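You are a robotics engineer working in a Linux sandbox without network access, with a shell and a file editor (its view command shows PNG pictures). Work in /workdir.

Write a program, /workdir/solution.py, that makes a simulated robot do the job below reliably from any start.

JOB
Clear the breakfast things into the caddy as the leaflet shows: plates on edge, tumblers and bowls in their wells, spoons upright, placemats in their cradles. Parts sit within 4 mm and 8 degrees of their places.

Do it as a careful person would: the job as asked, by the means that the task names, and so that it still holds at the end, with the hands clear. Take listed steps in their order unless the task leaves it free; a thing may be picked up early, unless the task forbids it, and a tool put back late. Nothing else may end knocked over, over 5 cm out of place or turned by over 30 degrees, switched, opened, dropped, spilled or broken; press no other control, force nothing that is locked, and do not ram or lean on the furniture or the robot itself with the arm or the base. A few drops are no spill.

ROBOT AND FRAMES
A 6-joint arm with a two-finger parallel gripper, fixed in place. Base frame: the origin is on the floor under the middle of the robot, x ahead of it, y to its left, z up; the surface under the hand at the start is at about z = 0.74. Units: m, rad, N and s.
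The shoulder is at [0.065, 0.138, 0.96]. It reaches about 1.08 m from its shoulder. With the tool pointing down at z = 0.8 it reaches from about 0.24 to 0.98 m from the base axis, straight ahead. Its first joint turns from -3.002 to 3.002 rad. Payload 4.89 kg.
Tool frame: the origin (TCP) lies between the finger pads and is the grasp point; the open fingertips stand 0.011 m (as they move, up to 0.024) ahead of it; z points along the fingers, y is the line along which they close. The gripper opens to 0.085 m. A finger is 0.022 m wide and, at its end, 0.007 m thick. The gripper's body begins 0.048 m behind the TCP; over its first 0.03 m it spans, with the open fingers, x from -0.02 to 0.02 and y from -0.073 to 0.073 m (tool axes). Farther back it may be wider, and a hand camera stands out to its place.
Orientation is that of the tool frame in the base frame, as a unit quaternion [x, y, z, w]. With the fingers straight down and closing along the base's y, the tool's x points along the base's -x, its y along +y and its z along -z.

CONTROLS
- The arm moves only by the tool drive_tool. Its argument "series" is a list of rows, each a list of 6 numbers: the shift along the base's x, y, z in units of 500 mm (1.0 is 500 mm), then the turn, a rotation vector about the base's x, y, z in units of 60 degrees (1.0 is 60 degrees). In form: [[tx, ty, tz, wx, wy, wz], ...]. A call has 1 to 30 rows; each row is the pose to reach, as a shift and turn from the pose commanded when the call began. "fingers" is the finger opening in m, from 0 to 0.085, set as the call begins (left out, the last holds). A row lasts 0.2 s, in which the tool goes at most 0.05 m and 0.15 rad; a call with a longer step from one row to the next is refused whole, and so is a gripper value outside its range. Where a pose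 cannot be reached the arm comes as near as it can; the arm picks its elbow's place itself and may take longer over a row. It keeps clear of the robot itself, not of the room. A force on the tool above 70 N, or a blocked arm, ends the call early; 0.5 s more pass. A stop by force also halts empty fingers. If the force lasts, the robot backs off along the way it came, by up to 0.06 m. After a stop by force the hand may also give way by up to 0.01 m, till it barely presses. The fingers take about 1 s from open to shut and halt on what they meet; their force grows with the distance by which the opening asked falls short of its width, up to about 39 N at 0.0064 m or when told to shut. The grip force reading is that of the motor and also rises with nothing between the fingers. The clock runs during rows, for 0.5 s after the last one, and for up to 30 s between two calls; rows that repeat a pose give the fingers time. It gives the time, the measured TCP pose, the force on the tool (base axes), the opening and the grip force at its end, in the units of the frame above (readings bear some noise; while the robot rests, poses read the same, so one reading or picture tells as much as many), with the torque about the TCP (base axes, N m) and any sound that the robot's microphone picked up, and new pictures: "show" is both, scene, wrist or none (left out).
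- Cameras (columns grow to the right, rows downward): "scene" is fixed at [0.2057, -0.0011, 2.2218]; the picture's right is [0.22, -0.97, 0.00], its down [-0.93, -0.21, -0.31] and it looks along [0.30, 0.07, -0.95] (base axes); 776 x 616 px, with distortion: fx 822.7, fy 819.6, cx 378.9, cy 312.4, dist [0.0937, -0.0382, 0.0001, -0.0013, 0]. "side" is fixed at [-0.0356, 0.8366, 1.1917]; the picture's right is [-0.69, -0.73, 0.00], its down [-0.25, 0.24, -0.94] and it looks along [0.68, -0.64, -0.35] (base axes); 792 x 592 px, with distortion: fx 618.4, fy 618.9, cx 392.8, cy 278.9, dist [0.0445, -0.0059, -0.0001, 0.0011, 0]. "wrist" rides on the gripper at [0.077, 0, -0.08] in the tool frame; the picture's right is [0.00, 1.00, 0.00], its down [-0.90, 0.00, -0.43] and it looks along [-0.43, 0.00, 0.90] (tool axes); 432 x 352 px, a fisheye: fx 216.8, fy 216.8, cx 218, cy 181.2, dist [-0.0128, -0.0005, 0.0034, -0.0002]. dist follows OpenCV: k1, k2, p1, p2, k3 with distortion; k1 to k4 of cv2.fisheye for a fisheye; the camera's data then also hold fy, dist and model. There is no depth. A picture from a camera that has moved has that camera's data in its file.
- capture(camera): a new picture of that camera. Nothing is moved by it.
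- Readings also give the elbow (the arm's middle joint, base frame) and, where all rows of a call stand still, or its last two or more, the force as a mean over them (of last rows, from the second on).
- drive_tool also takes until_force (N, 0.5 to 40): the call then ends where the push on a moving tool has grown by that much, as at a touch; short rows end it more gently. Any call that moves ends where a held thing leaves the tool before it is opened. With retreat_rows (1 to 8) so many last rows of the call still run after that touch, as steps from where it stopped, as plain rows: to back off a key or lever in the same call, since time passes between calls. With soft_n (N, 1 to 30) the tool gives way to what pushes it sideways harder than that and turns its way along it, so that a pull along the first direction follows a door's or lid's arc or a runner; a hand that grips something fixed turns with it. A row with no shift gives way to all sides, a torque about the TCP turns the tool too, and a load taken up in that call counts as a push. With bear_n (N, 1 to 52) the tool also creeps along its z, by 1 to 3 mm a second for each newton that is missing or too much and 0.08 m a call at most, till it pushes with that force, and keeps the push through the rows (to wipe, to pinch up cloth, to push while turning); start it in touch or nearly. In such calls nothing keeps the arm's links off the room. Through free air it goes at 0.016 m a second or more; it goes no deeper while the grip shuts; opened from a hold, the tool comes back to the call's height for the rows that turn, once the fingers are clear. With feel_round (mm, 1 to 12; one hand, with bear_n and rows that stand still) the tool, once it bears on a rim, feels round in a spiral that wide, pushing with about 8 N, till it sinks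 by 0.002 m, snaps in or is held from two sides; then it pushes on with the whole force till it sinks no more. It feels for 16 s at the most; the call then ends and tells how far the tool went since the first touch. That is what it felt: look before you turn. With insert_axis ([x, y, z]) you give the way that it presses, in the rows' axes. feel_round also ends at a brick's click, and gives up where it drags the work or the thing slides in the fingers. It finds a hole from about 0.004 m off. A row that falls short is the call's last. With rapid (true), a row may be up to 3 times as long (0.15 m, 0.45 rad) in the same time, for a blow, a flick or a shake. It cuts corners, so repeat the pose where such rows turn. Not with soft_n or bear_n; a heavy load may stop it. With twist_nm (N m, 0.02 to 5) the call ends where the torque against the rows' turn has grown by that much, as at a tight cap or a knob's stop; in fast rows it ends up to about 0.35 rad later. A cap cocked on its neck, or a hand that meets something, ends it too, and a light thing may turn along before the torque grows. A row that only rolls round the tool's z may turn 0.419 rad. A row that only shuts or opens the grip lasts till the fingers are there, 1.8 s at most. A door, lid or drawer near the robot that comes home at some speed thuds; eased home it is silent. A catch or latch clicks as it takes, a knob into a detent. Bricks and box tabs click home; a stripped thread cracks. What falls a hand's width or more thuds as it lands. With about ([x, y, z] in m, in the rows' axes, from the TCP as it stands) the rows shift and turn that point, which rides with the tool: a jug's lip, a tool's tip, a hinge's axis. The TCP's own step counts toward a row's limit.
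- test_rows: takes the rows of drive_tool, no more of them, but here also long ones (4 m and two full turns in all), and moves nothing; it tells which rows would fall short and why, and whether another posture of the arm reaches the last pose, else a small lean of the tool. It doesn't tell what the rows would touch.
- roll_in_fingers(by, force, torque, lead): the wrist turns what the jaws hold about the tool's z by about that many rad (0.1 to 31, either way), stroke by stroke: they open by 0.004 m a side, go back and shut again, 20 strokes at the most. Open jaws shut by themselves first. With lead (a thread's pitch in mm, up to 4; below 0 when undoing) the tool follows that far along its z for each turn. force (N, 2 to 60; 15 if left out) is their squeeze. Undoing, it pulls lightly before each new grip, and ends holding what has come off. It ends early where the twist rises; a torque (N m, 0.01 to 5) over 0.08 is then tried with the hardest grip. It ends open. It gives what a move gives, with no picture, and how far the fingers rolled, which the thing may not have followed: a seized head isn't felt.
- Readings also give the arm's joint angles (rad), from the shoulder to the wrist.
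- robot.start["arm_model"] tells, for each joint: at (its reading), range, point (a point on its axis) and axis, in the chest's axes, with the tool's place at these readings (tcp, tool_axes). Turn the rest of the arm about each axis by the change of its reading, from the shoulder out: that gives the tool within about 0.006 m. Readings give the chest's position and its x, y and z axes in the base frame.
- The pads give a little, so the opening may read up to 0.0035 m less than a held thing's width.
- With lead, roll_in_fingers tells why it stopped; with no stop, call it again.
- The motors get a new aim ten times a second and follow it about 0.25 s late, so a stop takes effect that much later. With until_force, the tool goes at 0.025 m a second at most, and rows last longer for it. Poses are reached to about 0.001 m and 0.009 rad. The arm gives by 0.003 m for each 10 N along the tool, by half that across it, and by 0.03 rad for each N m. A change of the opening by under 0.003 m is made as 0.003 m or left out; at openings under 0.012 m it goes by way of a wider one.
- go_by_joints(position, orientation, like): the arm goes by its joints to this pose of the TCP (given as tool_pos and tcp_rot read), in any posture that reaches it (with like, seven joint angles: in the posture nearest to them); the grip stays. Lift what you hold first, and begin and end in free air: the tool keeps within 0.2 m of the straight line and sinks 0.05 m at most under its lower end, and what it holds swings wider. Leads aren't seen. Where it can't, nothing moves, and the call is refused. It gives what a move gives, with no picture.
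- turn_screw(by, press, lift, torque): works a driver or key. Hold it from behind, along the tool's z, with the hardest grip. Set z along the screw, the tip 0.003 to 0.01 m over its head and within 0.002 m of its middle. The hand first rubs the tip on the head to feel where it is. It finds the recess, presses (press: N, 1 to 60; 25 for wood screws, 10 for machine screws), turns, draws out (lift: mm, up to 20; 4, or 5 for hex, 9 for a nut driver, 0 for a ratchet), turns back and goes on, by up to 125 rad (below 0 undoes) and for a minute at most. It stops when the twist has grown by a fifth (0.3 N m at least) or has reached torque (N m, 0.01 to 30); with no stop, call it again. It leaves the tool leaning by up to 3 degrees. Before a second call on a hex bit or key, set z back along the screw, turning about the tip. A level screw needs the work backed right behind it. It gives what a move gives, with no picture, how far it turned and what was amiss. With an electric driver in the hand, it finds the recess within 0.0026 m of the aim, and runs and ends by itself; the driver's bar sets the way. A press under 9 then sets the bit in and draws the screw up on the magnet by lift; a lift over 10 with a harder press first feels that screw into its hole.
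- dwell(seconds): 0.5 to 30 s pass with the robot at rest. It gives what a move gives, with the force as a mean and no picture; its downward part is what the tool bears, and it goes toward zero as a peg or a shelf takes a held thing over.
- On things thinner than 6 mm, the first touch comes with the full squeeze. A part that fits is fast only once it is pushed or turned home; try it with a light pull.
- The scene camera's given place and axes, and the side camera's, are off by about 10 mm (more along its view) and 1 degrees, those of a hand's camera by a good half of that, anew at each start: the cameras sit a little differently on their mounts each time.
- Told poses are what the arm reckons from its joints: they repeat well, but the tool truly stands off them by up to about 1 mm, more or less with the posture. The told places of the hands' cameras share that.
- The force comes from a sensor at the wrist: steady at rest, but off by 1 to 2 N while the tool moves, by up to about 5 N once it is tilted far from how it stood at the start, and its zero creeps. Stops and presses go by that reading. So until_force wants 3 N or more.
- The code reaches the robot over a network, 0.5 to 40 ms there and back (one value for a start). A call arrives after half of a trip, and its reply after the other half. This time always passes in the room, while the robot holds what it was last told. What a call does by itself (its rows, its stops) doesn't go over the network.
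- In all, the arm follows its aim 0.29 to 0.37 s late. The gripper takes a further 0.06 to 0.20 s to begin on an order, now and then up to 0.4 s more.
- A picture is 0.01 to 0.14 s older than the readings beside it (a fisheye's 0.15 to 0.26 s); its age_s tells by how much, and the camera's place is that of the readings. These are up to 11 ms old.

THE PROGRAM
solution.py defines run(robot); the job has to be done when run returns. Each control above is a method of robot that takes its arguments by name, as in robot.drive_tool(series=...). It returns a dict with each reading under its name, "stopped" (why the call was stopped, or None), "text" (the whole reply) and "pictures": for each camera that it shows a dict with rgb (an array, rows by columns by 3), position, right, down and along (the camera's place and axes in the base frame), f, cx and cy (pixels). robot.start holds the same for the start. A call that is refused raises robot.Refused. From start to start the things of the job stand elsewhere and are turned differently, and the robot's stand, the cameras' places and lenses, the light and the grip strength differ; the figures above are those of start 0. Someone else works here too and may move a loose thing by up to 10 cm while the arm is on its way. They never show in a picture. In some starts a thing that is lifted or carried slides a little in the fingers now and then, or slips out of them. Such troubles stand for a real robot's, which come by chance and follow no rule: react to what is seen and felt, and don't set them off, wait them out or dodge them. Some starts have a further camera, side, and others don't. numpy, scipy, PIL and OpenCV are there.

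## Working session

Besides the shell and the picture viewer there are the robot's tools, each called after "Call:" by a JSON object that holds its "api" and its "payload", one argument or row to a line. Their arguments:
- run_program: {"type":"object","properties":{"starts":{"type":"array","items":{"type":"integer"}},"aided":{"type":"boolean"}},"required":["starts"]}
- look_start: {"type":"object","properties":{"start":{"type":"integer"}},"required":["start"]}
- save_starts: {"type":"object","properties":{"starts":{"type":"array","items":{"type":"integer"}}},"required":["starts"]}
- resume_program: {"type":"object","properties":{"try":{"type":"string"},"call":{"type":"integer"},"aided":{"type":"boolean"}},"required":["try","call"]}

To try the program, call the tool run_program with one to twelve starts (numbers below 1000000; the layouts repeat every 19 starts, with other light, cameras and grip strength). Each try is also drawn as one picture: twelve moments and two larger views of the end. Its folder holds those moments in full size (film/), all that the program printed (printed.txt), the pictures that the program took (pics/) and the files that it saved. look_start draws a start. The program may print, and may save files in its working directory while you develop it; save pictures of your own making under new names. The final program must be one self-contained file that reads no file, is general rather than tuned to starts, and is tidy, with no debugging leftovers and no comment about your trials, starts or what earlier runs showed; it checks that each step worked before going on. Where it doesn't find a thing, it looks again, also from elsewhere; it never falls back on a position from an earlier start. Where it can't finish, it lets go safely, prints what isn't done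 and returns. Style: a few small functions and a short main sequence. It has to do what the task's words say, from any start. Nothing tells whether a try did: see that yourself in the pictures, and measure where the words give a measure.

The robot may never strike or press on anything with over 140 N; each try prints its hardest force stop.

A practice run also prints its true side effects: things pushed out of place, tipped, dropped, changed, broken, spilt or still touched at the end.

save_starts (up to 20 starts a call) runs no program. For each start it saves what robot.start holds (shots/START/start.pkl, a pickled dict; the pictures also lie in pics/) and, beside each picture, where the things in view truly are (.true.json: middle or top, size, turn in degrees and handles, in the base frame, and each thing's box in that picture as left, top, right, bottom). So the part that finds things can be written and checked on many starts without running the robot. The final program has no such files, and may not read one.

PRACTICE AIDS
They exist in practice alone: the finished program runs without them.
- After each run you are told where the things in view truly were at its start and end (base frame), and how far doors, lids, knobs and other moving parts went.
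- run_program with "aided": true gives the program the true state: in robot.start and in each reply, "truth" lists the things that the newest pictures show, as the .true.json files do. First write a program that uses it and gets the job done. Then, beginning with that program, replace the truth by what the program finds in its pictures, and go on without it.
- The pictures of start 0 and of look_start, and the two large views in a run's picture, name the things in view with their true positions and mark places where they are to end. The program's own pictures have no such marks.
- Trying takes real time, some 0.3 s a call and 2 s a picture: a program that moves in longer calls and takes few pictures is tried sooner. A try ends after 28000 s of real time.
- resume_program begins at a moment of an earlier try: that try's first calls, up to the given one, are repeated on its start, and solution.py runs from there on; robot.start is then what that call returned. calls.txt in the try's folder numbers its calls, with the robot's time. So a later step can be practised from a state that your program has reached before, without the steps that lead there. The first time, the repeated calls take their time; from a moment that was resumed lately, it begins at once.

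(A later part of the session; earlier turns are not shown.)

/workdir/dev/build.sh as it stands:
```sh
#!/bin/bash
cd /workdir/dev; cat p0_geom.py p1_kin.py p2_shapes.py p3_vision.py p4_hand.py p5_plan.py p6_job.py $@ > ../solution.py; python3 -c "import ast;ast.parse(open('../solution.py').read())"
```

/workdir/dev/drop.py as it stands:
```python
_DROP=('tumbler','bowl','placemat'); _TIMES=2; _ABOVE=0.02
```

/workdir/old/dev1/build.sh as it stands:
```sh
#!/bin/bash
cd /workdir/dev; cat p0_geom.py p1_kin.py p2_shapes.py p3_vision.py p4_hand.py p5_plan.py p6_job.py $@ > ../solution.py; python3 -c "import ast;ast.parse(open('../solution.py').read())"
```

```bash
cd /workdir/dev; cat p3_vision.py p4_hand.py
```

```text
# ---------------------------------------------------------------- seeing

class View:
    """A picture of the hand camera. `mount` corrects the camera's told place."""

    def __init__(self, picture, opening, mount):
        self.lens, self.opening, self.mount = picture, opening, mount
        self.told = shift(*picture["position"])
        self.told[:3, :3] = np.column_stack([picture["right"], picture["down"], picture["along"]])
        self.rgb = cv2.GaussianBlur(picture["rgb"].astype(np.float32), (0, 0), 0.6) + 8

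    @property
    def camera(self):
        return nudge(self.told, self.mount)

    def project(self, points):
        lens, local = self.lens, apply(inv(self.camera), points)
        angle = np.arctan2(norm(local[..., :2], axis=-1), local[..., 2])[..., None]
        angle = angle * np.polyval([*lens["dist"][::-1], 1], np.minimum(angle, 1.3) ** 2)
        return unit(local[..., :2]) * angle * (lens["f"], lens["fy"]) + (lens["cx"], lens["cy"])

    def shows(self, pixels):
        """Which pixels lie in the picture and off the gripper."""
        across, row = np.abs(pixels[..., 0] - self.lens["cx"]), pixels[..., 1]
        aside = across - 930 * self.opening
        gripper = (aside > -6) & (row > 203 + 130 * self.opening + 0.5 * np.maximum(aside - 25, 0))
        inside = (across < 208) & (np.hypot(across, row - self.lens["cy"]) < 215) & (row > 4) & (row < 325)
        return inside & ~gripper

    def colours(self, pixels):
        pixels = pixels.astype(np.float32)
        return cv2.remap(self.rgb, pixels[..., 0], pixels[..., 1], cv2.INTER_CUBIC, borderMode=cv2.BORDER_REPLICATE)


def slopes(views, grid, tint):
    """The direction in which the tint rises, on a level grid of points, averaged over the views."""
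    total, weights = 0, 1e-6
    for view in views:
        pixels, ray = view.project(grid), view.camera[:3, 3] - grid
        weight = (view.shows(pixels) * unit(ray)[..., 2] / (ray ** 2).sum(-1)).clip(0)[..., None]
        level = cv2.GaussianBlur(np.log(np.maximum(view.colours(pixels), 4)) @ tint, (0, 0), 1.0)
        slope = np.dstack(np.gradient(level))
        slope = np.dstack([slope, -(slope * ray[..., :2]).sum(-1) / np.maximum(ray[..., 2], 0.01)])
        total = total + weight * slope / np.maximum(norm(slope, axis=-1, keepdims=True), 0.07)
        weights = weights + weight
    return (total / weights).astype(np.float32)


def search(views, outline, middle, reach, spins, cell):
    """The poses within reach (along x, y, z) of `middle` in which the outline matches the views
    best, with their scores."""
    border = int(norm(outline[:, :3], axis=1).max() / cell) + 2
    xs, ys, levels = (np.arange(-int(r / cell), int(r / cell) + 1) for r in reach)
    wide = [np.arange(cells[0] - border, cells[-1] + border + 1) for cells in (xs, ys)]
    grid = middle + cell * np.stack(np.meshgrid(*wide, [0], indexing="ij"), -1)[:, :, 0]
    layer = cache(lambda level, *tint: slopes(views, grid + cell * level * Z, np.array(tint)))
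    best, which = np.zeros((len(xs), len(ys))), np.zeros((len(xs), len(ys), 2), int)
    for number, spin in enumerate(spins):
        rows = turned(spin, outline).astype(np.float32)
        cells = (np.round(rows[:, :3] / cell).astype(int) + (border, border, 0)).tolist()
        for level in levels:
            score = -sum(layer(level + k, *row[6:])[i:i + len(xs), j:j + len(ys)] @ row[3:6]
                         for (i, j, k), row in zip(cells, rows)) / len(rows)
            which[score > best], best = (number, level), np.maximum(best, score)
    peaks = map(tuple, np.argwhere((best == cv2.dilate(best, np.ones((9, 9), np.uint8))) & (best > 0)))
    return [(best[i, j], shift(*middle + cell * np.array([xs[i], ys[j], which[i, j, 1]])) @ spins[which[i, j, 0]])
            for i, j in sorted(peaks, key=lambda at: -best[at])[:10]]


def silhouette(aspect, eye):
    """The outline as it is seen from the eye (in the thing's axes), and its direction at each point."""
    outline = OUTLINES[aspect].copy()
    if aspect not in SLENDER:
        return outline, np.cross(Z, outline[:, 3:6])
    outline[:, 1] *= 1 + 0.5 * np.minimum(outline[:, 1] ** 2 / (eye[:2] @ eye[:2]), 0.25)
    outline = turned(turn(Z * np.arctan2(-eye[1], -eye[0])), outline)
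    directions = np.cross(unit(eye * (1, 1, 0)), outline[:, 3:6])
    if not aspect.startswith("toppled"):
        return outline, directions
    ends, facing = outline[:, 5] != 0, (eye - outline[:, :3]) * outline[:, 3:6]
    directions[ends] = np.cross(Z, outline[ends, 3:6])
    hidden = (outline[:, 5] > 0) & (facing[:, :2].sum(1) * facing[:, 2] > 0)  # the rim, inside the silhouette
    return outline[~hidden], directions[~hidden]


def edges(view, thing, reach, screens):
    """Looks across the thing's outline for its edges. Gives their points (in its own axes), the
    pixels found, the normals there, weights, and how many of the points were in sight."""
    outline, directions = silhouette(thing.aspect, apply(inv(thing.pose), view.camera[:3, 3]))
    points, normals = apply(thing.pose, outline[:, :3]), outline[:, 3:6] @ thing.pose[:3, :3].T
    pixels = view.project(points)
    along = unit(view.project(apply(thing.pose, outline[:, :3] + 1e-4 * directions)) - pixels)
    across = along[:, ::-1] * (1, -1)
    across *= np.sign(((view.project(points + 1e-4 * normals) - pixels) * across).sum(1))[:, None]
    sight = points[:, None] + unit(view.camera[:3, 3] - points)[:, None] * np.arange(0.004, 0.16, 0.006)[:, None]
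    visible = view.shows(pixels) & (distance(screens, sight).min(1) > -0.001)
    steps = np.arange(-reach - 1, reach + 1.01, 0.25)
    colours = np.mean([view.colours((pixels + k * along)[:, None] + steps[:, None] * across[:, None])
                       for k in (-1.5, 0, 1.5)], 0)
    level = (colours / colours.mean(1, keepdims=True) * outline[:, None, 6:]).sum(-1)
    drop, steps = level[:, :-6] - level[:, 6:], steps[4:-4]
    before, here, after = drop[:, :-2], drop[:, 1:-1], drop[:, 2:]
    strength = here * ((here >= before) & (here > after)) * np.exp(-0.5 * (steps / reach) ** 2)
    at = np.arange(len(points)), strength.argmax(1)
    offset = steps[at[1]] + 0.125 * (before - after)[at] / np.minimum((before - 2 * here + after)[at], -1e-6)
    good = visible & (strength[at] > 0.06)
    found = pixels + offset[:, None] * across
    return outline[good, :3], found[good], across[good], np.minimum(strength[at][good] / 0.25, 1), visible.sum()


def fit(views, thing, leeway, screens=(), frame=None, reaches=(6, 4, 2.5, 2)):
    """Draws the thing's outline onto the edges in the views. `leeway` is how far it may plausibly
    shift and turn, in the frame (the base's axes at its middle, if none is given); six further
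    numbers let the camera's mount be fitted too. Gives the fitted thing, with `share` (how much of
    its visible outline matches) and `sight` (how many whole outlines' worth was visible)."""
    frame = shift(*thing.pose[:3, 3]) if frame is None else frame
    mount, leeway = views[0].mount, np.array(leeway) + 1e-9
    x = np.r_[np.zeros(6), mount][:len(leeway)] / leeway

    def moved(x):
        mount[:len(x) - 6] = (x * leeway)[6:]
        return Thing(thing.kind, nudge(frame, x * leeway) @ inv(frame) @ thing.pose)

    def misses(x):
        pose = moved(x).pose
        return np.concatenate([((view.project(apply(pose, points)) - pixels) * normals).sum(1)
                               for view, (points, pixels, normals, *_) in zip(views, found)])

    for reach in reaches:
        found = [edges(view, moved(x), reach, screens) for view in views]
        weights = np.concatenate([f[3] for f in found])
        for _ in range(3):
            miss = misses(x)
            slope = np.array([misses(x + step) - miss for step in 1e-3 * np.eye(len(x))]) / 1e-3
            trust = slope * weights ** 2 / (1 + (miss / (reach / 4)) ** 2)
            x = x - np.linalg.solve(trust @ slope.T + np.eye(len(x)), trust @ miss + x)
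    fitted, whole = moved(x), len(OUTLINES[thing.aspect])
    fitted.sight = sum(f[-1] for f in found) / whole
    fitted.share = weights[np.abs(misses(x)) < 1.6].sum() / whole / max(fitted.sight, 0.25)
    return fitted


FLAT, ASKEW = (0.01, 0.01, 0, 0, 0, 0.1), (0.01, 0.01, 0.01, 0.1, 0.1, 0.1)
YAWS = {"caddy": range(0, 360, 3), "leaflet": range(-130, -49, 3), "spoon": range(0, 360, 5),
        "placemat": range(0, 180, 3), "toppled tumbler": range(0, 360, 10), "toppled bowl": range(0, 360, 10)}
TILTS = {"plate": range(0, 91, 10), "tumbler": range(0, 46, 15), "bowl": range(0, 46, 15), "spoon": range(30, 151, 12),
         "placemat": range(69, 91, 7), "toppled tumbler": range(60, 106, 15), "toppled bowl": range(60, 91, 15)}


def sparse(aspect, count):
    return OUTLINES[aspect][::max(1, len(OUTLINES[aspect]) // count)]


def search_table(views, aspect):
    """Poses in which a thing may rest on the table."""
    rest = shift(0.75, 0.05, TABLE) @ RESTING[aspect]
    spins = [turn(Z * yaw * DEG) @ turn(rotvec(rest)) for yaw in YAWS.get(aspect, [0])]
    large = aspect in ("caddy", "leaflet")
    return search(views, sparse(aspect, 160 if large else 40), rest[:3, 3], (0.48, 0.8, 0), spins, 0.004 if large else 0.003)


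def search_askew(views, aspect, near):
    """Poses in which a thing may lie near a point, tilted or on top of something."""
    step = 8 if aspect in ("spoon", "placemat") else 12
    spins = [turn(Z * yaw * DEG) @ turn(Y * tilt * DEG) for tilt in TILTS[aspect]
             for yaw in np.linspace(0, 360, 1 + int(360 / step * np.sin(tilt * DEG)), endpoint=False)]
    return search(views, sparse(aspect, 36 if aspect.startswith("toppled") else 24), np.r_[near[:2], TABLE + 0.06], (0.17, 0.17, 0.05), spins, 0.004)


# ---------------------------------------------------------------- moving

class Setback(Exception):
    """A step did not work."""


def backed(tool, by=0.07):
    return tool @ shift(z=-by)


def between(start, end, shares, pivot=np.eye(4), delay=0.0):
    """Poses on the way from start to end. The pivot (tool axes) goes straight, the turn about the
    vertical goes the way round that the wrist allows, and the tilting waits for `delay` of the way."""
    swing = (posture(end)[0] - posture(start)[0])[[0, 3]].sum()
    tilt = rotvec(turn(-Z * swing) @ end @ inv(start))
    a, b = start @ pivot, end @ pivot
    facing = shift(*-a[:3, 3]) @ a @ inv(pivot)
    return [shift(*(a + t * (b - a))[:3, 3]) @ turn(Z * swing * t) @ turn(tilt * max(t - delay, 0) / (1 - delay)) @ facing
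            for t in shares]


def within_reach(tool):
    """The pose, drawn in toward the shoulder if it lies too far out."""
    inward = unit((SHOULDER - tool[:3, 3]) * (1, 1, 0))
    nearer = (shift(*inward * d) @ tool for d in np.arange(0, 0.2, 0.01))
    return next((pose for pose in nearer if posture(pose)[2] > -0.002), tool)


def raised(path, start, end, cover, things):
    """The path, with each pose raised as far as it takes to pass the things. Gives the rises too."""
    covers, steps = np.array([cover(pose) for pose in path]), np.arange(len(path))
    at_start, at_end = (max(clearance(cover(pose), things), 0.002) for pose in (start, end))
    wanted = np.minimum(np.minimum(at_start + 0.005 * steps, at_end + 0.005 * steps[::-1]), 0.02) - 0.001
    rises = np.full(len(path), 0.315)
    for step in 0.16 / 2 ** np.arange(6):
        rises -= step * (clearance(covers + np.multiply.outer(rises - step, [0, 0, 1, 0])[:, None], things) > wanted)
    rises[[0, -1]] = np.maximum(rises[[0, -1]], [(start - path[0])[2, 3], (end - path[-1])[2, 3]])
    rises = (rises - 0.02 * np.maximum(np.abs(steps[:, None] - steps) - 1, 0)).max(1)
    return [within_reach(shift(z=rise) @ pose) for rise, pose in zip(rises, path)], rises


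def route(start, end, opening, things, load, area):
    """A way from start to above end that keeps the arm and its load clear of the things. The empty
    hand flies high. A load stays low, level and among the things, where a fall does it no harm."""
    pivot, cargo = (np.eye(4), np.zeros((0, 3))) if load is None else (load.pose, load.surface())
    shares, (a, b) = np.linspace(0, 1, 25), ((pose @ pivot)[:3, 3] for pose in (start, end))
    heights = a[2] + shares * (b - a)[2]
    sink = np.minimum(heights - TABLE - 0.13, 0) if load is None else heights - heights.min()
    bends = product((0, -0.05, 0.05, -0.11, 0.11, -0.18, 0.18), (0, -0.05, 0.05), (0.6, 0)) if load else product((0, -0.11, 0.11), [0], [0])

    def cover(tool):
        return np.vstack([balls(tool, opening), np.c_[apply(tool, cargo), np.full(len(cargo), -0.01)]])

    ways = []
    for bow, wave, delay in bends:
        aside = np.outer(bow * np.sin(np.pi * shares) + wave * np.sin(2 * np.pi * shares), unit(np.cross(Z, b - a)))
        path = [within_reach(shift(*step) @ pose)
                for step, pose in zip(aside - np.outer(sink, Z), between(start, end, shares, pivot, delay))]
        path, rises = raised(path, start, end, cover, things)
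        if min(posture(pose)[2] for pose in path) > -0.015:
            track = np.array([(pose @ pivot)[:3, 3] for pose in path])
            astray = np.array([max(0.03 - cv2.pointPolygonTest(area, (x, y), True), 0) for x, y, _ in track])
            ways.append((norm(np.diff(track, axis=0), axis=1) @ (0.02 + rises + astray)[1:], path))
    return min(ways, key=lambda way: way[0])[1] if ways else None


def footprint(things):
    """The part of the table that the things show to be there."""
    return cv2.convexHull(np.vstack([thing.surface()[:, :2] for thing in things]).astype(np.float32))


class Hand:
    def __init__(self, robot):
        self.robot, self.mount, self.area = robot, np.zeros(6), np.zeros((1, 2), np.float32)
        self.note(robot.start)

    def note(self, reply):
        self.pose = shift(*reply["tool_pos"]) @ turn(Rotation.from_quat(reply["tcp_rot"]).as_rotvec())
        self.opening, self.stopped = reply["width"], reply["stopped"]

    def drive(self, poses, **options):
        rows = [[*(pose - self.pose)[:3, 3] / 0.5, *rotvec(pose @ inv(self.pose)) / (60 * DEG)] for pose in poses]
        try:
            self.note(self.robot.drive_tool(series=rows, **options))
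        except self.robot.Refused as refusal:
            raise Setback(str(refusal)) from refusal

    def follow(self, path, pace, **options):
        """Goes through the poses, at most `pace` metres a row, until something stops it."""
        path = [self.pose] + path
        turns = [rotvec(b @ inv(a)) for a, b in zip(path, path[1:])]
        lengths = [max(norm((b - a)[:3, 3]), 0.3 * norm(w)) + 1e-9 for a, b, w in zip(path, path[1:], turns)]
        marks = np.r_[0, np.cumsum(lengths)]
        count = int(marks[-1] / pace) + 1
        poses = []
        for where in np.interp(np.arange(1, count + 1) / count, marks / marks[-1], np.arange(len(path))):
            i = min(int(where), len(turns) - 1)
            poses.append(turn(turns[i] * (where - i)) @ path[i])
            poses[-1][:3, 3] = (path[i] + (where - i) * (path[i + 1] - path[i]))[:3, 3]
        for first in range(0, count, 29):
            stretch = poses[first:first + 29]
            self.drive(stretch + stretch[-1:], **options)
            if self.stopped:
                break

    def move(self, *path, pace=0.01):
        self.follow(list(path), pace)
        if self.stopped:
            raise Setback(self.stopped)

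    def feel(self, goal, force=5.0, pace=0.004):
        """Creeps toward the goal until something pushes back. Returns how far short it ended."""
        self.follow([goal], pace, until_force=force)
        return norm((self.pose - goal)[:3, 3])

    def travel(self, goal, things, load=None):
        """Goes round and over the things to the goal, feeling its way for the last of the descent."""
        path = route(self.pose, goal, self.opening, things, load, self.area)
        if path is None:
            raise Setback("no clear way for the arm")
        self.move(*path, pace=0.02 if load else 0.035)
        if norm((path[-1] - goal)[:3, 3]) > 0.001 and self.feel(goal, 8) > 0.005:
            raise Setback("something is in the way")

    def fingers(self, opening):
        self.drive([self.pose] * 4, fingers=opening)

    def look(self):
        return View(self.robot.capture(camera="wrist")["pictures"]["wrist"], self.opening, self.mount)

    def tour(self, poses, things):
        """Takes a picture from each of the poses that it can get to."""
        self.fingers(0.085)
        views = []
        for pose in map(within_reach, poses):
            if merit(pose, 0.085, things) > 0 and route(self.pose, pose, 0.085, things, None, self.area):
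                self.travel(pose, things)
                views.append(self.look())
        return views
```

```bash
cd /workdir/dev; cat p5_plan.py
```

```text
# ---------------------------------------------------------------- places and grips

ORDER = ("plate", "tumbler", "bowl", "spoon", "placemat")
FLOOR = 0.0118
PLACES = {  # in the caddy's axes, in the order of filling
    "plate": [shift(-0.085, y, FLOOR + 0.09) @ turn(X * 90 * DEG) for y in (0.1062, 0.0743)],
    "tumbler": [shift(x, 0.094, FLOOR + 0.0425) for x in WELLS_X],
    "bowl": [shift(x, 0.016, FLOOR + 0.019) for x in WELLS_X],
    "spoon": [shift(x, HOLES_Y, FLOOR + 0.0725) for x in HOLES_X],
    "placemat": [shift(0, y, FLOOR + 0.0175) @ LYING for y in (-0.0538, -0.1057)],
}
PLATE_LEAN = shift(z=-0.0027) @ turn(-X * 3 * DEG)  # how a plate settles against the back of its slot
HOVER = {"plate": 0.09, "tumbler": 0.036, "bowl": 0.036, "spoon": 0.052, "placemat": 0.04}
WIDTH = {"plate": 0.003, "tumbler": 0.057, "bowl": 0.073, "spoon": 0.012, "placemat": 0.035}
WIDE = {"plate": 0.016, "tumbler": 0.078, "bowl": 0.085, "spoon": 0.022, "placemat": 0.055}
NARROW = {"plate": 0.014, "tumbler": 0.068, "bowl": 0.083, "spoon": 0.02, "placemat": 0.043}


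def spins(axis, degrees):
    return [turn(axis * d * DEG) for d in degrees]


FLIPS, ROUND = spins(Z, (0, 180)), spins(Z, range(0, 360, 15))
TAKE_SPINS = {"plate": ROUND, "tumbler": ROUND, "bowl": ROUND, "spoon": [shift()], "placemat": spins(X, (0, 180))}
PUT_SPINS = {**TAKE_SPINS, "plate": [shift()], "spoon": ROUND}


def slanted(lean, roll=0):
    return DOWN @ turn(X * roll * DEG) @ turn(Y * lean * DEG)


def grips(kind):
    """The tool poses, in a thing's own axes, in which it may be stowed, each with its drawback."""
    tip = fingertips(WIDTH[kind])
    if kind == "plate":  # pinched by its flared wall
        wall = shift(0, 0.0888, 0.01) @ turn(-X * 22 * DEG) @ DOWN @ shift(z=0.014 - tip)
        return [(wall @ flip, 0) for flip in FLIPS]
    if kind == "tumbler":
        return [(shift(z=0.0325) @ slanted(-lean), lean) for lean in (0, 15, 30)]
    if kind == "bowl":
        return [(shift(z=0.019 - 0.0002 * lean) @ slanted(-lean) @ shift(z=0.013 - tip - 0.0004 * lean), 2 * lean)
                for lean in (0, 12, 24)]
    if kind == "spoon":  # slanted, so that the handle stands out toward the camera
        return [(inv(LYING) @ shift(-0.004, 0, -0.005) @ slanted(40) @ shift(0.011, 0, -tip), 0)]
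    return [(inv(LYING) @ shift(0.02) @ slanted(-lean) @ shift(z=0.011 - tip), lean) for lean in (0, 15, 30)]


def sideways(kind, lean):
    """A grip just below a cup's rim, for a cup that has toppled."""
    return shift(z=0.024 if kind == "tumbler" else 0.016) @ slanted(lean)


def fetching_grips(kind):
    """Grips in which a thing that lies awkwardly can be fetched, to be laid ready on the table."""
    if kind in CUPS:
        return grips(kind) + [(sideways(kind, lean * s), lean) for lean in range(45, 121, 15) for s in (-1, 1)]
    if kind != "spoon":
        return [(grip @ flip, drawback) for grip, drawback in grips(kind) for flip in FLIPS]
    holds, tips = [], [(x, y, fingertips(0.02)) for x in (-0.011, 0.011) for y in (-0.017, 0.017)]
    for lean, roll, flip in product((0, -20, 20, -40, 40, -52, 52), (0, -10, 10, -15, 15), FLIPS):
        tool = slanted(lean, roll) @ shift(0.011 * np.clip(lean / 30, -1, 1), 0, -fingertips(0.02)) @ flip
        tool = backed(tool, (-0.0055 - apply(tool, tips)[:, 2].min()) / -tool[2, 2])
        holds.append((inv(LYING) @ shift(-0.02) @ tool, abs(lean) / 2 + abs(roll) ** 3 / 25))
    return holds


def approaches(kind, fetching):
    """How the hand may be turned about a thing that it takes: the turn, the opening, the drawback."""
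    ways = [(spin, opening[kind], drawback) for spin in TAKE_SPINS[kind] for opening, drawback in ((WIDE, 0), (NARROW, 50))]
    if kind == "spoon" and fetching:  # closing fingers swing it into line
        ways += [(shift(z=-0.02) @ turn(X * skew * DEG) @ shift(z=0.02), 0.02 + 0.0005 * abs(skew), 4 * abs(skew))
                 for skew in (-25, -15, 15, 25)]
    return ways


def access(tool, opening, things):
    """How good a tool pose is, together with the straight approach to it."""
    return min(merit(backed(tool, by), opening, things) for by in (0, 0.02, 0.045, 0.07))


def alike(a, b):
    """Whether two tool poses make much the same grasp."""
    return norm((a - b)[:3, 3]) < 0.02 and a[:3, 2] @ b[:3, 2] > 0.985 and abs(a[:3, 1] @ b[:3, 1]) > 0.9


def takes(thing, grip, others, fetching):
    """The ways to get the thing into the grip: how easy it is, the hand's turn about it, the opening."""
    ways = [(access(thing.pose @ spin @ grip, opening, others), drawback, spin, opening)
            for spin, opening, drawback in approaches(thing.kind, fetching)
            if not any(alike(thing.pose @ spin @ grip, pose) for pose in thing.failed)]
    return [(room - 0.0002 * drawback, spin, opening) for room, drawback, spin, opening in ways if room > 0]


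def ease(thing, others):
    """How easily the thing can be fetched from among the others."""
    return max((take[0] - 0.0002 * drawback for grip, drawback in fetching_grips(thing.kind)
                for take in takes(thing, grip, others, True)), default=-1)


def choose(thing, goals, others, fetching=False):
    """The best way to take the thing and set it down: the hand's turn about it, the opening, the
    grip and one of the goals. None if there is no way."""
    kind, options = thing.kind, []
    for grip, drawback in fetching_grips(kind) if fetching else grips(kind):
        ways = takes(thing, grip, others, fetching)
        for goal in goals if ways else []:
            put = min(merit(shift(z=up) @ backed(goal @ grip, by), NARROW[kind], others)
                      for up, by in ((0.005, 0), (0, 0.03), (HOVER[kind], 0)))
            options += [(put + take - 0.0002 * drawback - 0.003 * norm(rotvec(goal @ inv(thing.pose @ spin))),
                         spin, opening, grip, goal) for take, spin, opening in ways if put > 0]
    return max(options, key=lambda option: option[0])[1:] if options else None


def free_spots(thing, aspect, area, now, later):
    """Poses on the table, the nearest first, that are free now and from which it is easily taken later."""
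    kind = thing.kind
    grip = grips(kind)[0][0] if aspect == kind else sideways(kind, -45)
    middles = [middle for middle in product(np.arange(0.3, 1, 0.03), np.arange(-0.6, 0.7, 0.03))
               if cv2.pointPolygonTest(area, middle, True) > 0.06]
    for middle, spin in product(sorted(middles, key=lambda middle: norm(middle - thing.pose[:2, 3])), ROUND):
        pose = shift(*middle, TABLE) @ spin @ RESTING[aspect]
        if distance(now, Thing(kind, pose).surface()).min() > 0.015 and access(pose @ grip, WIDE[kind], later) > 0.02:
            yield pose


def fetching_plan(thing, area, now, later):
    """A way to lay a thing that lies awkwardly ready on the table. A toppled cup that can't be
    stood up at once is laid down where it can be. None if there is no way."""
    for aspect in [thing.kind] + [thing.aspect] * thing.aspect.startswith("toppled"):
        spots = free_spots(thing, aspect, area, now, later)
        for count in (30, 90, 270):
            if plan := choose(thing, list(islice(spots, count)), now, fetching=True):
                return plan
    return None
```

```bash
cd /workdir/dev; cat p6_job.py
```

```text
# ---------------------------------------------------------------- keeping track of the things

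SLACK = {"plate": (0.0022, 0.004, 0.004), "placemat": (0.0025, 0.004, 0.004)}
SURVEYS = [[turn(Z * bearing * DEG) @ shift(radius, 0, height) @ DOWN for bearing, radius in stops] for height, stops in (
    (1.1, ((-38, 0.55), (4, 0.5), (46, 0.55), (36, 0.83), (4, 0.83), (-30, 0.83))),
    (1.04, ((-42, 0.7), (-20, 0.88), (22, 0.9), (46, 0.78), (26, 0.58), (-18, 0.58))))]


def around(point, away=0.33):
    """Tool poses from which the camera sees a point of the table from several sides."""
    x, y = point[:2]
    return [shift(x, y, TABLE + 0.03) @ turn(Z * (np.arctan2(y, x) + yaw * DEG)) @ turn(-Y * tilt * DEG) @ DOWN
            @ shift(0.35 * away - 0.077, 0, 0.08 - 0.937 * away) for yaw, tilt in ((-160, 0), (-80, 0), (0, 20), (100, 0))]


def refit(views, thing, leeway, screens, reaches=(6, 4, 2.5, 2)):
    """Fits a thing. A placemat looks much the same all along, so it is tried at several offsets."""
    slides = (0, -0.009, 0.009, -0.018, 0.018, -0.028, 0.028) if thing.kind == "placemat" else (0,)
    starts = [Thing(thing.kind, thing.pose @ shift(z=slide)) for slide in slides]
    return max((fit(views, start, leeway, screens, reaches=reaches) for start in starts), key=lambda seen: seen.share)


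def confirm(views, thing, screens):
    """The thing's pose as the views show it: unchanged if they don't show it well, None if it is gone."""
    views = [view for view in views if norm((view.camera - thing.pose)[:3, 3]) < 0.42]
    if not views:
        return thing.pose
    if thing.aspect == "racked":  # it can only roll along its slot
        seen = fit(views, thing, (0.005, 0, 0.0005, 0, 0.005, 0), screens, thing.pose)
    else:
        seen = refit(views, thing, FLAT, screens)
    moved = norm((seen.pose - thing.pose)[:3, 3])
    if thing.kind == "spoon" and not thing.resting:  # its hole tells its place better than a picture does
        seen.pose, moved = thing.pose, 0
    faint = thing.aspect != thing.kind  # steel that stands on edge mirrors the wood
    if seen.sight > 0.4 and (moved > 0.012 or seen.share < (0.35 if thing.resting and not faint else 0.15)):
        return None
    clear = seen.sight > 0.25 and seen.share > (0.25 if faint else 0.4)
    return seen.pose if clear and moved < 0.012 else thing.pose


class Scene:
    def __init__(self, caddy, leaflet):
        self.caddy, self.leaflet, self.things = caddy, leaflet, []
        self.busy, self.doubt, self.fresh = caddy, None, False

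    def besides(self, thing=None):
        return [self.caddy, self.leaflet] + [other for other in self.things if other is not thing]

    def of(self, kind):
        return [thing for thing in self.things if thing.kind == kind]

    def seat(self, kind, place):
        """The pose in which a thing comes to rest in the place."""
        return self.caddy.pose @ place @ (PLATE_LEAN if kind == "plate" else shift())

    def misfit(self, thing, place):
        """How far the thing is from sitting in the place; up to 1 is well within what is allowed."""
        seat = self.seat(thing.kind, place)
        apart = (thing.pose - seat)[:3, 3] @ self.caddy.pose[:3, :3]
        parallel = thing.pose[:3, 2] @ seat[:3, 2]
        tilt = np.arccos(np.clip(abs(parallel) if thing.kind == "placemat" else parallel, -1, 1))
        return max(*np.abs(apart) / SLACK.get(thing.kind, 0.004), tilt / (6 * DEG))

    def unfilled(self, allowed):
        return [(kind, place) for kind in ORDER for place in PLACES[kind]
                if not any(self.misfit(thing, place) < allowed for thing in self.of(kind))]

    def check(self, view, things, screens):
        """Makes sure that those of the things that the view shows are still where they were."""
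        for thing in [] if self.fresh else things:
            if thing.resting and confirm([view], thing, [other for other in screens if other is not thing]) is None:
                raise Setback(f"the {thing.kind} has been moved")

    def candidates(self, views, kind):
        """Where a missing thing may be, each with how convincing that is."""
        guesses = [(0.23 if kind == "plate" else 0.12, self.seat(kind, place) @ turn(Z * (kind == "spoon")), FLAT)
                   for place in PLACES[kind] if self.doubt is not None]
        for aspect in (kind, f"toppled {kind}") if kind in CUPS and self.doubt is not None else (kind,):
            bonus = 0.05 if aspect == kind else 0.1
            for score, pose in search_table(views, aspect)[:7]:
                if distance([self.caddy], Thing(kind, pose).surface()).min() < -0.004:
                    guesses.append((bonus - 0.1, shift(z=FLOOR) @ pose, ASKEW))
                elif score > 0.25 and distance([self.leaflet], pose[None, :3, 3])[0] > 0:
                    guesses.append((bonus, pose, FLAT))
            if self.doubt is not None:
                guesses += [(bonus - 0.1, pose, ASKEW) for _, pose in search_askew(views, aspect, self.doubt)]
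        for bonus, pose, leeway in guesses:
            near = sorted(views, key=lambda view: norm((view.camera - pose)[:3, 3]))[:5]
            seen = refit(near, Thing(kind, pose), leeway, self.besides(), (4, 3, 2))
            lowest = seen.surface()[:, 2].min() - TABLE
            if lowest > -0.015 and min(lowest, distance(self.besides(), seen.surface()).min()) < 0.004:
                yield seen.share * min(seen.sight / 1.5, 1) + bonus, seen

    def update(self, views):
        """Brings the known things into line with the views, and adds those that were missing."""
        pose = confirm(views, self.caddy, self.besides())
        motion = (find_caddy(views, (6, 4, 3, 2)).pose if pose is None else pose) @ inv(self.caddy.pose)
        for thing in [self.caddy] + [thing for thing in self.things if not thing.resting]:
            thing.pose = motion @ thing.pose
        for thing in self.things[:]:
            pose = confirm(views, thing, self.besides(thing))
            if pose is None:
                self.things.remove(thing)
            else:
                thing.pose = pose
        found = [guess for kind in ORDER if len(self.of(kind)) < 2 for guess in self.candidates(views, kind)]
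        for quality, thing in sorted(found, key=lambda guess: -guess[0]):
            clash = any(min(distance([a], b.core()).min() for a, b in ((thing, other), (other, thing))) < -0.002
                        for other in self.things)
            if quality > 0.5 and len(self.of(thing.kind)) < 2 and not clash:
                self.things.append(thing)


def find_caddy(views, reaches):
    caddy = Thing("caddy", search_table(views, "caddy")[0][1])
    return fit(views, caddy, FLAT, [caddy], reaches=reaches)


def explore(hand):
    """Finds the caddy and the leaflet, fits the camera's mount on the caddy, then finds the things."""
    views = []
    for poses in SURVEYS:
        views += hand.tour(poses, [])
        caddy, leaflet = find_caddy(views, (4, 3)), Thing("leaflet", search_table(views, "leaflet")[0][1])
        views += hand.tour(around(caddy.pose[:3, 3], 0.27), [leaflet])
        for reaches in ((4, 3), (8, 6, 4), (3, 2, 1.5)):
            seen = views if reaches != (4, 3) else views[:6]
            caddy = fit(seen, caddy, FLAT + (0.006,) * 3 + (0.012,) * 3, [caddy], reaches=reaches)
        if caddy.share > 0.3:
            scene = Scene(caddy, leaflet)
            take_stock(hand, scene, [[], SURVEYS[1]], views)
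            hand.area = footprint(scene.besides())
            return scene
    raise Setback("the caddy was not found")


def take_stock(hand, scene, tours, views=()):
    """Makes one tour after the other until all things are accounted for."""
    for poses in tours:
        views = [*views, *hand.tour(poses, scene.besides())]
        scene.update(views)
        if len(scene.things) == 2 * len(ORDER):
            break
    scene.doubt, scene.fresh = None, True


# ---------------------------------------------------------------- the job

IN_HAND = {"spoon": (0, 0.0005, 0.004, 0.01, 0, 0), "placemat": (0.003, 0.0005, 0.004, 0.01, 0.03, 0),
           **dict.fromkeys(("plate", "tumbler", "bowl"), (0.004, 0.001, 0.004, 0.02, 0.05, 0))}


def holds(hand, kind):
    return hand.opening > 0.001 and abs(hand.opening - WIDTH[kind]) < 0.004


def check_grip(hand, load):
    """Sees how the load now sits in the fingers. Returns the picture."""
    if not holds(hand, load.kind):
        raise Setback(f"the {load.kind} has slipped out")
    view, held = hand.look(), Thing(load.kind, hand.pose @ load.pose)
    load.pose = inv(hand.pose) @ fit([view], held, IN_HAND[load.kind], (), held.pose, (10, 6, 4, 2.5, 2)).pose
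    return view


def grasp(hand, scene, thing, spin, opening, grip):
    hand.fingers(min(opening, hand.opening))
    hand.travel(backed(thing.pose @ spin @ grip), scene.besides())
    hand.fingers(opening)
    view = hand.look()
    pose = confirm([view], thing, scene.besides(thing))
    if pose is None:
        raise Setback(f"the {thing.kind} is not where it was")
    thing.pose = pose
    scene.check(view, scene.besides(thing)[2:], scene.besides())
    hand.move(backed(pose @ spin @ grip))
    landed = hand.feel(pose @ spin @ grip, 6) > 0.005
    hand.fingers(opening if landed else 0)
    if landed or not holds(hand, thing.kind):
        thing.failed = thing.failed[-2:] + [pose @ spin @ grip]
        raise Setback(f"the fingers did not get hold of the {thing.kind}")


def lining_up(scene, thing, goal):
    """Stops on the way to the goal. A placemat that falls askew on the caddy rolls far, so it is
    turned into line beside the caddy and brought in lengthwise."""
    x = apply(inv(scene.caddy.pose), thing.pose[:3, 3])[0]
    stop = Thing(thing.kind, goal.copy())
    stop.pose[:3, 3] = apply(scene.caddy.pose, (0.34 * np.sign(x), -0.08, 0.029))
    wanted = thing.kind == "placemat" and abs(x) > 0.2 and not Thing(thing.kind, goal).resting
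    return [stop.pose] if wanted and distance(scene.besides(), stop.surface()).min() > 0.015 else []


def deliver(hand, scene, thing, load, goal):
    """Carries the load over the goal and lowers it by feel. Returns how far short it came to rest."""
    far = norm((thing.pose - goal)[:3, 3]) > 0.012
    hover = shift(z=HOVER[load.kind] if far else 0.004)
    hand.move(shift(z=0.011 if far else 0.004) @ hand.pose, pace=0.006)
    if far:
        check_grip(hand, load)
        for stop in lining_up(scene, thing, goal) + [hover @ goal]:
            hand.travel(stop @ inv(load.pose), scene.besides(), load)
    view = check_grip(hand, load)
    scene.check(view, [scene.caddy], scene.besides(thing) + [Thing(load.kind, hand.pose @ load.pose)])
    aim = goal @ inv(load.pose)
    hand.move(hover @ aim)
    short = hand.feel(shift(z=-0.002) @ aim, pace=0.0014)
    if short > 0.02 or not holds(hand, load.kind):
        hand.move(hover @ aim)
        raise Setback(f"the {load.kind} did not go in")
    return short


def transfer(hand, scene, thing, spin, opening, grip, goal):
    """Takes the thing to the goal, and sees where it has come to rest. If that fails, puts it back."""
    scene.busy = thing
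    grasp(hand, scene, thing, spin, opening, grip)
    origin, load = hand.pose, Thing(thing.kind, inv(grip))
    scene.things.remove(thing)
    try:
        short = deliver(hand, scene, thing, load, goal)
    except Setback:
        hand.fingers(0)
        if holds(hand, thing.kind):
            hand.travel(shift(z=0.025) @ origin, scene.besides(), load)
            hand.feel(origin, pace=0.002)
        thing.pose = hand.pose @ load.pose
        raise
    hand.fingers(NARROW[thing.kind])
    thing.pose = goal @ PLATE_LEAN if thing.kind == "plate" and goal[2, 2] < 0.5 else goal
    hand.move(backed(hand.pose, 0.03 if thing.kind == "plate" else 0.045), pace=0.008)
    pose = confirm([hand.look()], thing, scene.besides())
    if pose is None or short > 0.007:
        raise Setback(f"the {thing.kind} may not be where it was put")
    thing.pose, scene.fresh = pose, False
    scene.things.append(thing)


def square(hand, scene, spoon, seat):
    """Pinches a standing spoon by its bowl and turns it the way the leaflet shows."""
    scene.busy, options = spoon, []
    for flip, spin in product(FLIPS, FLIPS):
        grip = shift(z=0.066) @ DOWN @ turn(Z * 90 * DEG) @ flip
        start, end = spoon.pose @ grip, seat @ spin @ grip
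        worst = min(merit(pose, 0.026, scene.besides(spoon)) for pose in between(start, end, np.linspace(0, 1, 7)))
        options.append((worst - 0.003 * norm(rotvec(end @ inv(start))), start, end))
    _, start, end = max(options, key=lambda option: option[0])
    hand.fingers(min(hand.opening, 0.026))
    hand.travel(backed(start, 0.05), scene.besides())
    hand.fingers(0.026)
    if hand.feel(start, 4) > 0.005:
        raise Setback("the fingers landed on the spoon")
    hand.fingers(0.003)
    hand.move(end, pace=0.03)
    if not 0.004 < hand.opening < 0.009:
        raise Setback("the fingers missed the spoon's bowl")
    hand.fingers(0.02)
    hand.move(backed(end, 0.05))
    spoon.pose = seat


def fetch_awkward(hand, scene):
    """Lays ready what the arm could hardly get at once the things before it are in the caddy."""
    for rank, kind in enumerate(ORDER[1:], 1):
        later = [scene.caddy, scene.leaflet] + [thing for thing in scene.things if thing.kind in ORDER[rank + 1:]]
        later += [Thing(before, scene.seat(before, place)) for before in ORDER[:rank] for place in PLACES[before]]
        for thing in scene.of(kind):
            ease_later = ease(thing, later)
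            if ease_later < 0.008 and ease(thing, scene.besides(thing)) > ease_later + 0.005:
                plan = fetching_plan(thing, hand.area, scene.besides(thing), later)
                if plan:
                    transfer(hand, scene, thing, *plan)
    return True


def fill(hand, scene, kind, place, allowed):
    """Does the next thing that the place needs. Tells whether nothing more can be done for it."""
    seat = scene.seat(kind, place)
    free = [thing for thing in scene.of(kind)
            if all(other is place or scene.misfit(thing, other) > 3 for other in PLACES[kind])]
    onward = scene.caddy.pose[:3, 0] * (-1 if kind == "placemat" else 1)  # so that their ways don't cross
    for thing in sorted(free, key=lambda thing: (min(norm((thing.pose - seat)[:3, 3]), 0.2), thing.pose[:3, 3] @ onward)):
        if scene.misfit(thing, place) < allowed:
            if kind == "spoon" and abs(thing.pose[:3, 0] @ seat[:3, 1]) > 0.05:
                square(hand, scene, thing, seat)
            return True
        others = scene.besides(thing)
        plan = choose(thing, [scene.caddy.pose @ place @ spin for spin in PUT_SPINS[kind]], others)
        plan = plan or fetching_plan(thing, hand.area, others, others)
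        if plan:
            transfer(hand, scene, thing, *plan)
            return False
    return True


def withdraw(hand):
    """Lets go and rises clear."""
    hand.fingers(min(hand.opening + 0.012, 0.085))
    rise = TABLE + 0.2 - hand.pose[2, 3]
    if rise > 0:
        hand.follow([backed(hand.pose, 0.03), within_reach(shift(z=rise) @ backed(hand.pose, 0.03))], 0.01)


def persist(hand, scene, step):
    """Repeats a step until it is finished. After a setback, finds out anew where everything is."""
    setbacks = []
    for attempt in range(9):
        try:
            if scene.doubt is not None:
                take_stock(hand, scene, [around(scene.doubt), *SURVEYS])
            if step(attempt):
                return
        except Setback as setback:
            print(f"Looking again: {setback}")
            scene.doubt = scene.busy.pose[:3, 3]
            withdraw(hand)
            setbacks.append(str(setback))
            if setbacks.count(str(setback)) > 3:
                return


def run(robot):
    hand = Hand(robot)
    try:
        scene = explore(hand)
    except Setback as setback:
        print(f"Nothing is cleared away: {setback}")
        return
    persist(hand, scene, lambda _: fetch_awkward(hand, scene))
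    for allowed in (1, 1.3, 1.5):
        for kind, place in scene.unfilled(allowed):
            persist(hand, scene, lambda attempt: fill(hand, scene, kind, place, allowed + 0.1 * attempt))
        scene.doubt = scene.caddy.pose[:3, 3]
        persist(hand, scene, lambda _: True)
        if not scene.unfilled(1.3):
            break
    for kind, _ in scene.unfilled(1.7):
        print(f"Not done: a {kind} is not in its place")
```

```bash
cd /workdir/dev; ./build.sh harness.py; cat t2.py; export OMP_NUM_THREADS=1; (ROUTE=1 timeout 550 python3 t2.py 0 1 2 3 4 5 6 7 8 9 > /tmp/t2a.txt 2>&1 &) ; ROUTE=1 timeout 550 python3 t2.py 10 11 12 13 14 15 16 17 18 > /tmp/t2b.txt 2>&1; sleep 20; cat /tmp/t2a.txt /tmp/t2b.txt | cut -c1-200 | head -230
```

```text
exec(open('/workdir/dev/ld.py').read())
import sys
def desc(plan,t):
    spin,op,grip,goal=plan; T=t.pose@spin@grip
    if t.kind=='spoon':
        g=LYING@grip; return 'l%d r%d s%d'%(np.degrees(np.arcsin(g[0,2]/np.hypot(g[0,2],g[2,2]))),np.degrees(np.arcsin(g[2,1])),np.degrees(norm(rotvec(spin))))
    return 'l%d'%round(np.degrees(np.arccos(np.clip(-T[2,2],-1,1))))+('n' if op<WIDE[t.kind] else '')
class H: pass
for s in map(int,sys.argv[1:]):
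    caddy,leaf,things=layout(s); o=f'{s}: '; hand=H(); hand.area=footprint(things+[caddy,leaf]); T0=time.time()
    sc=Scene(caddy,leaf); sc.things=things
    def transfer(hand,scene,t,spin,op,grip,goal):
        global o
        oth=scene.besides(t); g=min(clearance(balls(backed(t.pose@spin@grip,b),op),oth) for b in (0,.02,.045,.07)); g2=clearance(balls(shift(z=.005)@goal@grip,NARROW[t.kind]),oth)
        fetch=goal[2,3]<TABLE+RESTING[t.kind][2,3]+.002
        o+=' %s%s[%s%s]'%('F' if fetch else '',t.kind[:2] if t.kind!='placemat' else 'ma',desc((spin,op,grip,goal),t),' g%d/%d'%(min(g,.099)*1000,min(g2,.099)*1000) if min(g,g2)<.006 else '')
        if os.environ.get('ROUTE'):
            ld=Thing(t.kind,inv(grip)); p=route(shift(z=.011)@t.pose@spin@grip,shift(z=HOVER[t.kind])@goal@grip,WIDTH[t.kind],oth,ld,hand.area)
            if p is None: o+='NOROUTE'
        t.pose=goal@PLATE_LEAN if t.kind=='plate' else goal
    def square(hand,scene,sp,seat): sp.pose=seat
    fetch_awkward(hand,sc); o+=' |'
    for kind,pl in sc.unfilled(1):
        for _ in range(4):
            if fill(hand,sc,kind,pl,1): break
    print(o,'UNFILLED' if sc.unfilled(1) else '','%.0fs'%(time.time()-T0),flush=True)
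0:  | pl[l22] pl[l22] tu[l0] tu[l0] bo[l24] bo[l0] sp[l-39 r0 s0] Fsp[l20 r0 s0] sp[l-39 r0 s0] ma[l15 g44/5] ma[l0 g45/5]  25s
1:  | pl[l22] pl[l22] tu[l0] tu[l0] bo[l0] bo[l0] Fsp[l0 r0 s0] sp[l-39 r0 s0] sp[l-39 r0 s0] ma[l15 g44/5] ma[l0 g45/5]  28s
2:  | pl[l22] pl[l22] tu[l0] tu[l0] bo[l0] bo[l0] sp[l-39 r0 s0] Fsp[l0 r0 s0] sp[l-39 r0 s0] ma[l15 g44/5] ma[l0 g45/5]  29s
3:  Fsp[l-40 r14 s24 g2/15] | pl[l22] pl[l22] tu[l0] tu[l0] bo[l0] bo[l0] sp[l-39 r0 s0] Fsp[l0 r10 s0] sp[l-39 r0 s0] ma[l15 g44/5] ma[l15 g44/5]  30s
4:  Fsp[l20 r-9 s0] | pl[l22] pl[l22] tu[l15] tu[l0] bo[l12] bo[l0] sp[l-39 r0 s0] sp[l-39 r0 s0] ma[l15 g44/5] ma[l0 g45/5]  25s
5:  | pl[l22] pl[l22] tu[l0] tu[l0] bo[l0] bo[l0] sp[l-39 r0 s0] sp[l-39 r0 s0] ma[l15 g44/5] ma[l0 g45/5]  23s
6:  | pl[l22] pl[l22] tu[l30] tu[l0] bo[l0] bo[l0] Fsp[l0 r0 s0] sp[l-39 r0 s0] Fsp[l0 r0 s0] sp[l-39 r0 s0] ma[l15 g44/5] ma[l0 g45/5]  31s
7:  | pl[l22] pl[l22] tu[l0] tu[l0] bo[l0] bo[l0] Fsp[l-19 r0 s0] sp[l-39 r0 s0] sp[l-39 r0 s0] ma[l15 g44/5] ma[l0 g45/5]  29s
8:  | pl[l22] pl[l22] tu[l0] tu[l0] bo[l0] bo[l0] Fsp[l20 r0 s0] sp[l-39 r0 s0] sp[l-39 r0 s0] ma[l15 g44/5] ma[l0 g45/5]  29s
9:  | pl[l22] pl[l22] tu[l0] tu[l0] bo[l0] bo[l0] sp[l-39 r0 s0] Fsp[l0 r10 s0] sp[l-39 r0 s0] ma[l15 g44/5] ma[l0 g45/5]  28s
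10:  | pl[l22] pl[l22] tu[l15] tu[l0] bo[l0] bo[l0] sp[l-39 r0 s0] sp[l-39 r0 s0] ma[l15 g44/5] ma[l0 g45/5]  22s
11:  | pl[l22] pl[l22] tu[l0] tu[l0] bo[l0] bo[l0] Fsp[l0 r10 s0] sp[l-39 r0 s0] sp[l-39 r0 s0] ma[l15 g44/5] ma[l0 g45/5]  29s
12:  | pl[l22] pl[l22] tu[l0] tu[l0] bo[l0] bo[l0] Fsp[l0 r0 s0] sp[l-39 r0 s0] Fsp[l0 r0 s0] sp[l-39 r0 s0] ma[l15 g44/5] ma[l0 g45/5]  33s
13:  Fbo[l12 g2/18] | pl[l22] pl[l22] tu[l0] tu[l0] bo[l0] bo[l0] Fsp[l-52 r0 s14] sp[l-39 r0 s0] Fsp[l0 r10 s0] sp[l-39 r0 s0] ma[l15 g44/5] ma[l15 g44/5]  37s
14:  | pl[l22] pl[l22] tu[l15] tu[l0] bo[l0] bo[l0] Fsp[l0 r0 s0] sp[l-39 r0 s0] Fsp[l0 r0 s0] sp[l-39 r0 s0] ma[l15 g44/5] ma[l0 g45/5]  34s
15:  | pl[l22] pl[l22] tu[l0] tu[l0] bo[l0] bo[l0] Fsp[l0 r0 s0] sp[l-39 r0 s0] Fsp[l0 r10 s0] sp[l-39 r0 s0] ma[l15 g44/5] ma[l0 g45/5]  32s
16:  | pl[l22] pl[l22] tu[l0] tu[l0] bo[l0] bo[l0] Fsp[l0 r0 s0] sp[l-39 r0 s0] sp[l-39 r0 s0] ma[l15 g44/5] ma[l0 g45/5]  28s
17:  | pl[l22] pl[l22] tu[l0] tu[l0] bo[l0] bo[l0] Fsp[l0 r0 s0] sp[l-39 r0 s0] Fsp[l-19 r0 s0] sp[l-39 r0 s0] ma[l15 g44/5] ma[l0 g45/5]  33s
18:  | pl[l22] pl[l22] tu[l0] tu[l0] bo[l0] bo[l0] Fsp[l-19 r0 s0] sp[l-39 r0 s0] sp[l-39 r0 s0] ma[l15 g44/5] ma[l0 g45/5]  27s
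```

```bash
cd /workdir/dev; echo "_DROP=('tumbler','bowl'); _TIMES=1; _ABOVE=0.02" > drop.py; ./build.sh drop.py harness.py; cat dr.py; cat sm.py; cat ev.py
```

```text
# outcome of every test drop in the runs with this prefix
exec(open('/workdir/dev/ld.py').read())
import sys
np.set_printoptions(precision=3)
for d in sorted(glob.glob('/workdir/runs/'+sys.argv[1]+'*')):
    L=open(d+'/trace.txt').read().split('\n'); log=load(os.path.basename(d)); print('#',os.path.basename(d)); last=0
    for i,l in enumerate(L):
        if '[pic' in l: last=int(re.search(r'pic (\d+)',l).group(1))
        if 'DROP' in l:
            kind=l.split()[1]; cad=log[last]['known'][0][1]; at=np.array(re.search(r'\[(.*?)\]',l).group(1).split(),float)
            tr=[(apply(inv(cad),t['centre']),t.get('tilt')) for e in log[last+2:last+4] for t in e['truth'] if KIND[t['name']]==kind]
            old=[apply(inv(cad),p[:3,3]) for k,p in log[last]['known'] if k==kind]
            tr=[t for t in tr if all(norm(t[0]-o)>.01 for o in old)]
            print(l,'->',tr[-1] if tr else None,'pic',last+1,'then',[x.split()[1][:2] if x[0]=='=' else x[15:38] if x[0]=='L' else 'NOTDONE' for x in L[i+2:] if x.startswith(('==','Look','Not'))][:4])
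# summary of runs: final true offsets in the caddy's axes, from the last pictures
exec(open('/workdir/dev/ld.py').read())
import sys
for run in sorted(sum((glob.glob(f'/workdir/runs/{a}*') for a in sys.argv[1:]),[])):
    log=load(os.path.basename(run)); T=open(run+'/trace.txt').read(); K=[Thing(k,p) for k,p in log[-1]['known']]
    c=[t for e in log for t in e['truth'] or [] if 'caddy' in t['name']][-1]; C=shift(*c['centre'][:2],TABLE)@turn(rotvec(K[0].pose)); o=''
    seen=[t for e in log[-4:] for t in e['truth'] or []]
    for kind in ORDER:
        for p in PLACES[kind]:
            d=[apply(inv(C),t['centre'])-p[:3,3] for t in seen if KIND[t['name']]==kind]
            d=1000*min(d,key=norm) if d else np.full(3,99); o+=' %s(%.0f,%.0f,%.0f)'%(kind[:2] if kind!='placemat' else 'ma',*d)
    print(os.path.basename(run),o,'| moves',T.count('== '),'looks',T.count('Looking'),'notdone',T.count('Not done'),T.split('END')[-1].strip())
# trace with true displacements; context round setbacks
exec(open('/workdir/dev/ld.py').read())
import sys
run=sys.argv[1]; B=int(os.environ.get('B',4)); log=load(run); L=open(f'/workdir/runs/{run}/trace.txt').read().split('\n'); out=[]; last=None; pic=0
for l in L:
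    m=re.search(r'\[pic (\d+) call (\d+)',l)
    if m:
        pic=int(m.group(1)); call=m.group(2); c=[t for t in log[pic]['truth'] or [] if 'caddy' in t['name']]
        if c:
            if last is not None and norm(np.subtract(c[0]['centre'],last))>.0016: out.append(f'CADDY MOVED by pic {pic} {1000*np.subtract(c[0]["centre"],last)}')
            last=c[0]['centre']
        continue
    if 'force on the tool changed' in l: l=re.sub(r'stopped in row.*F=','touch F=',l)
    if l.startswith('  fit update') and not os.environ.get('U') or l.startswith('  fit check ') and float(re.search(r'share (\S+)',l).group(1))>.4: continue
    out.append((f'p{pic}c{call}' if l.startswith('  fit') else '')+l[:int(os.environ.get('W',135))])
keep=set()
for i,l in enumerate(out):
    if l.startswith(('Look','CADDY','Not','Trace')) or 'DROP' in l or 'force above' in l or 'out of reach' in l:
        keep|=set(range(max(0,i-B),i+1)); keep|={max([j for j in range(i) if out[j].startswith('==')],default=0)}
    if l.startswith('  cand') and i>12 and os.environ.get('C'): keep.add(i)
for i in sorted(keep): print(out[i])
```

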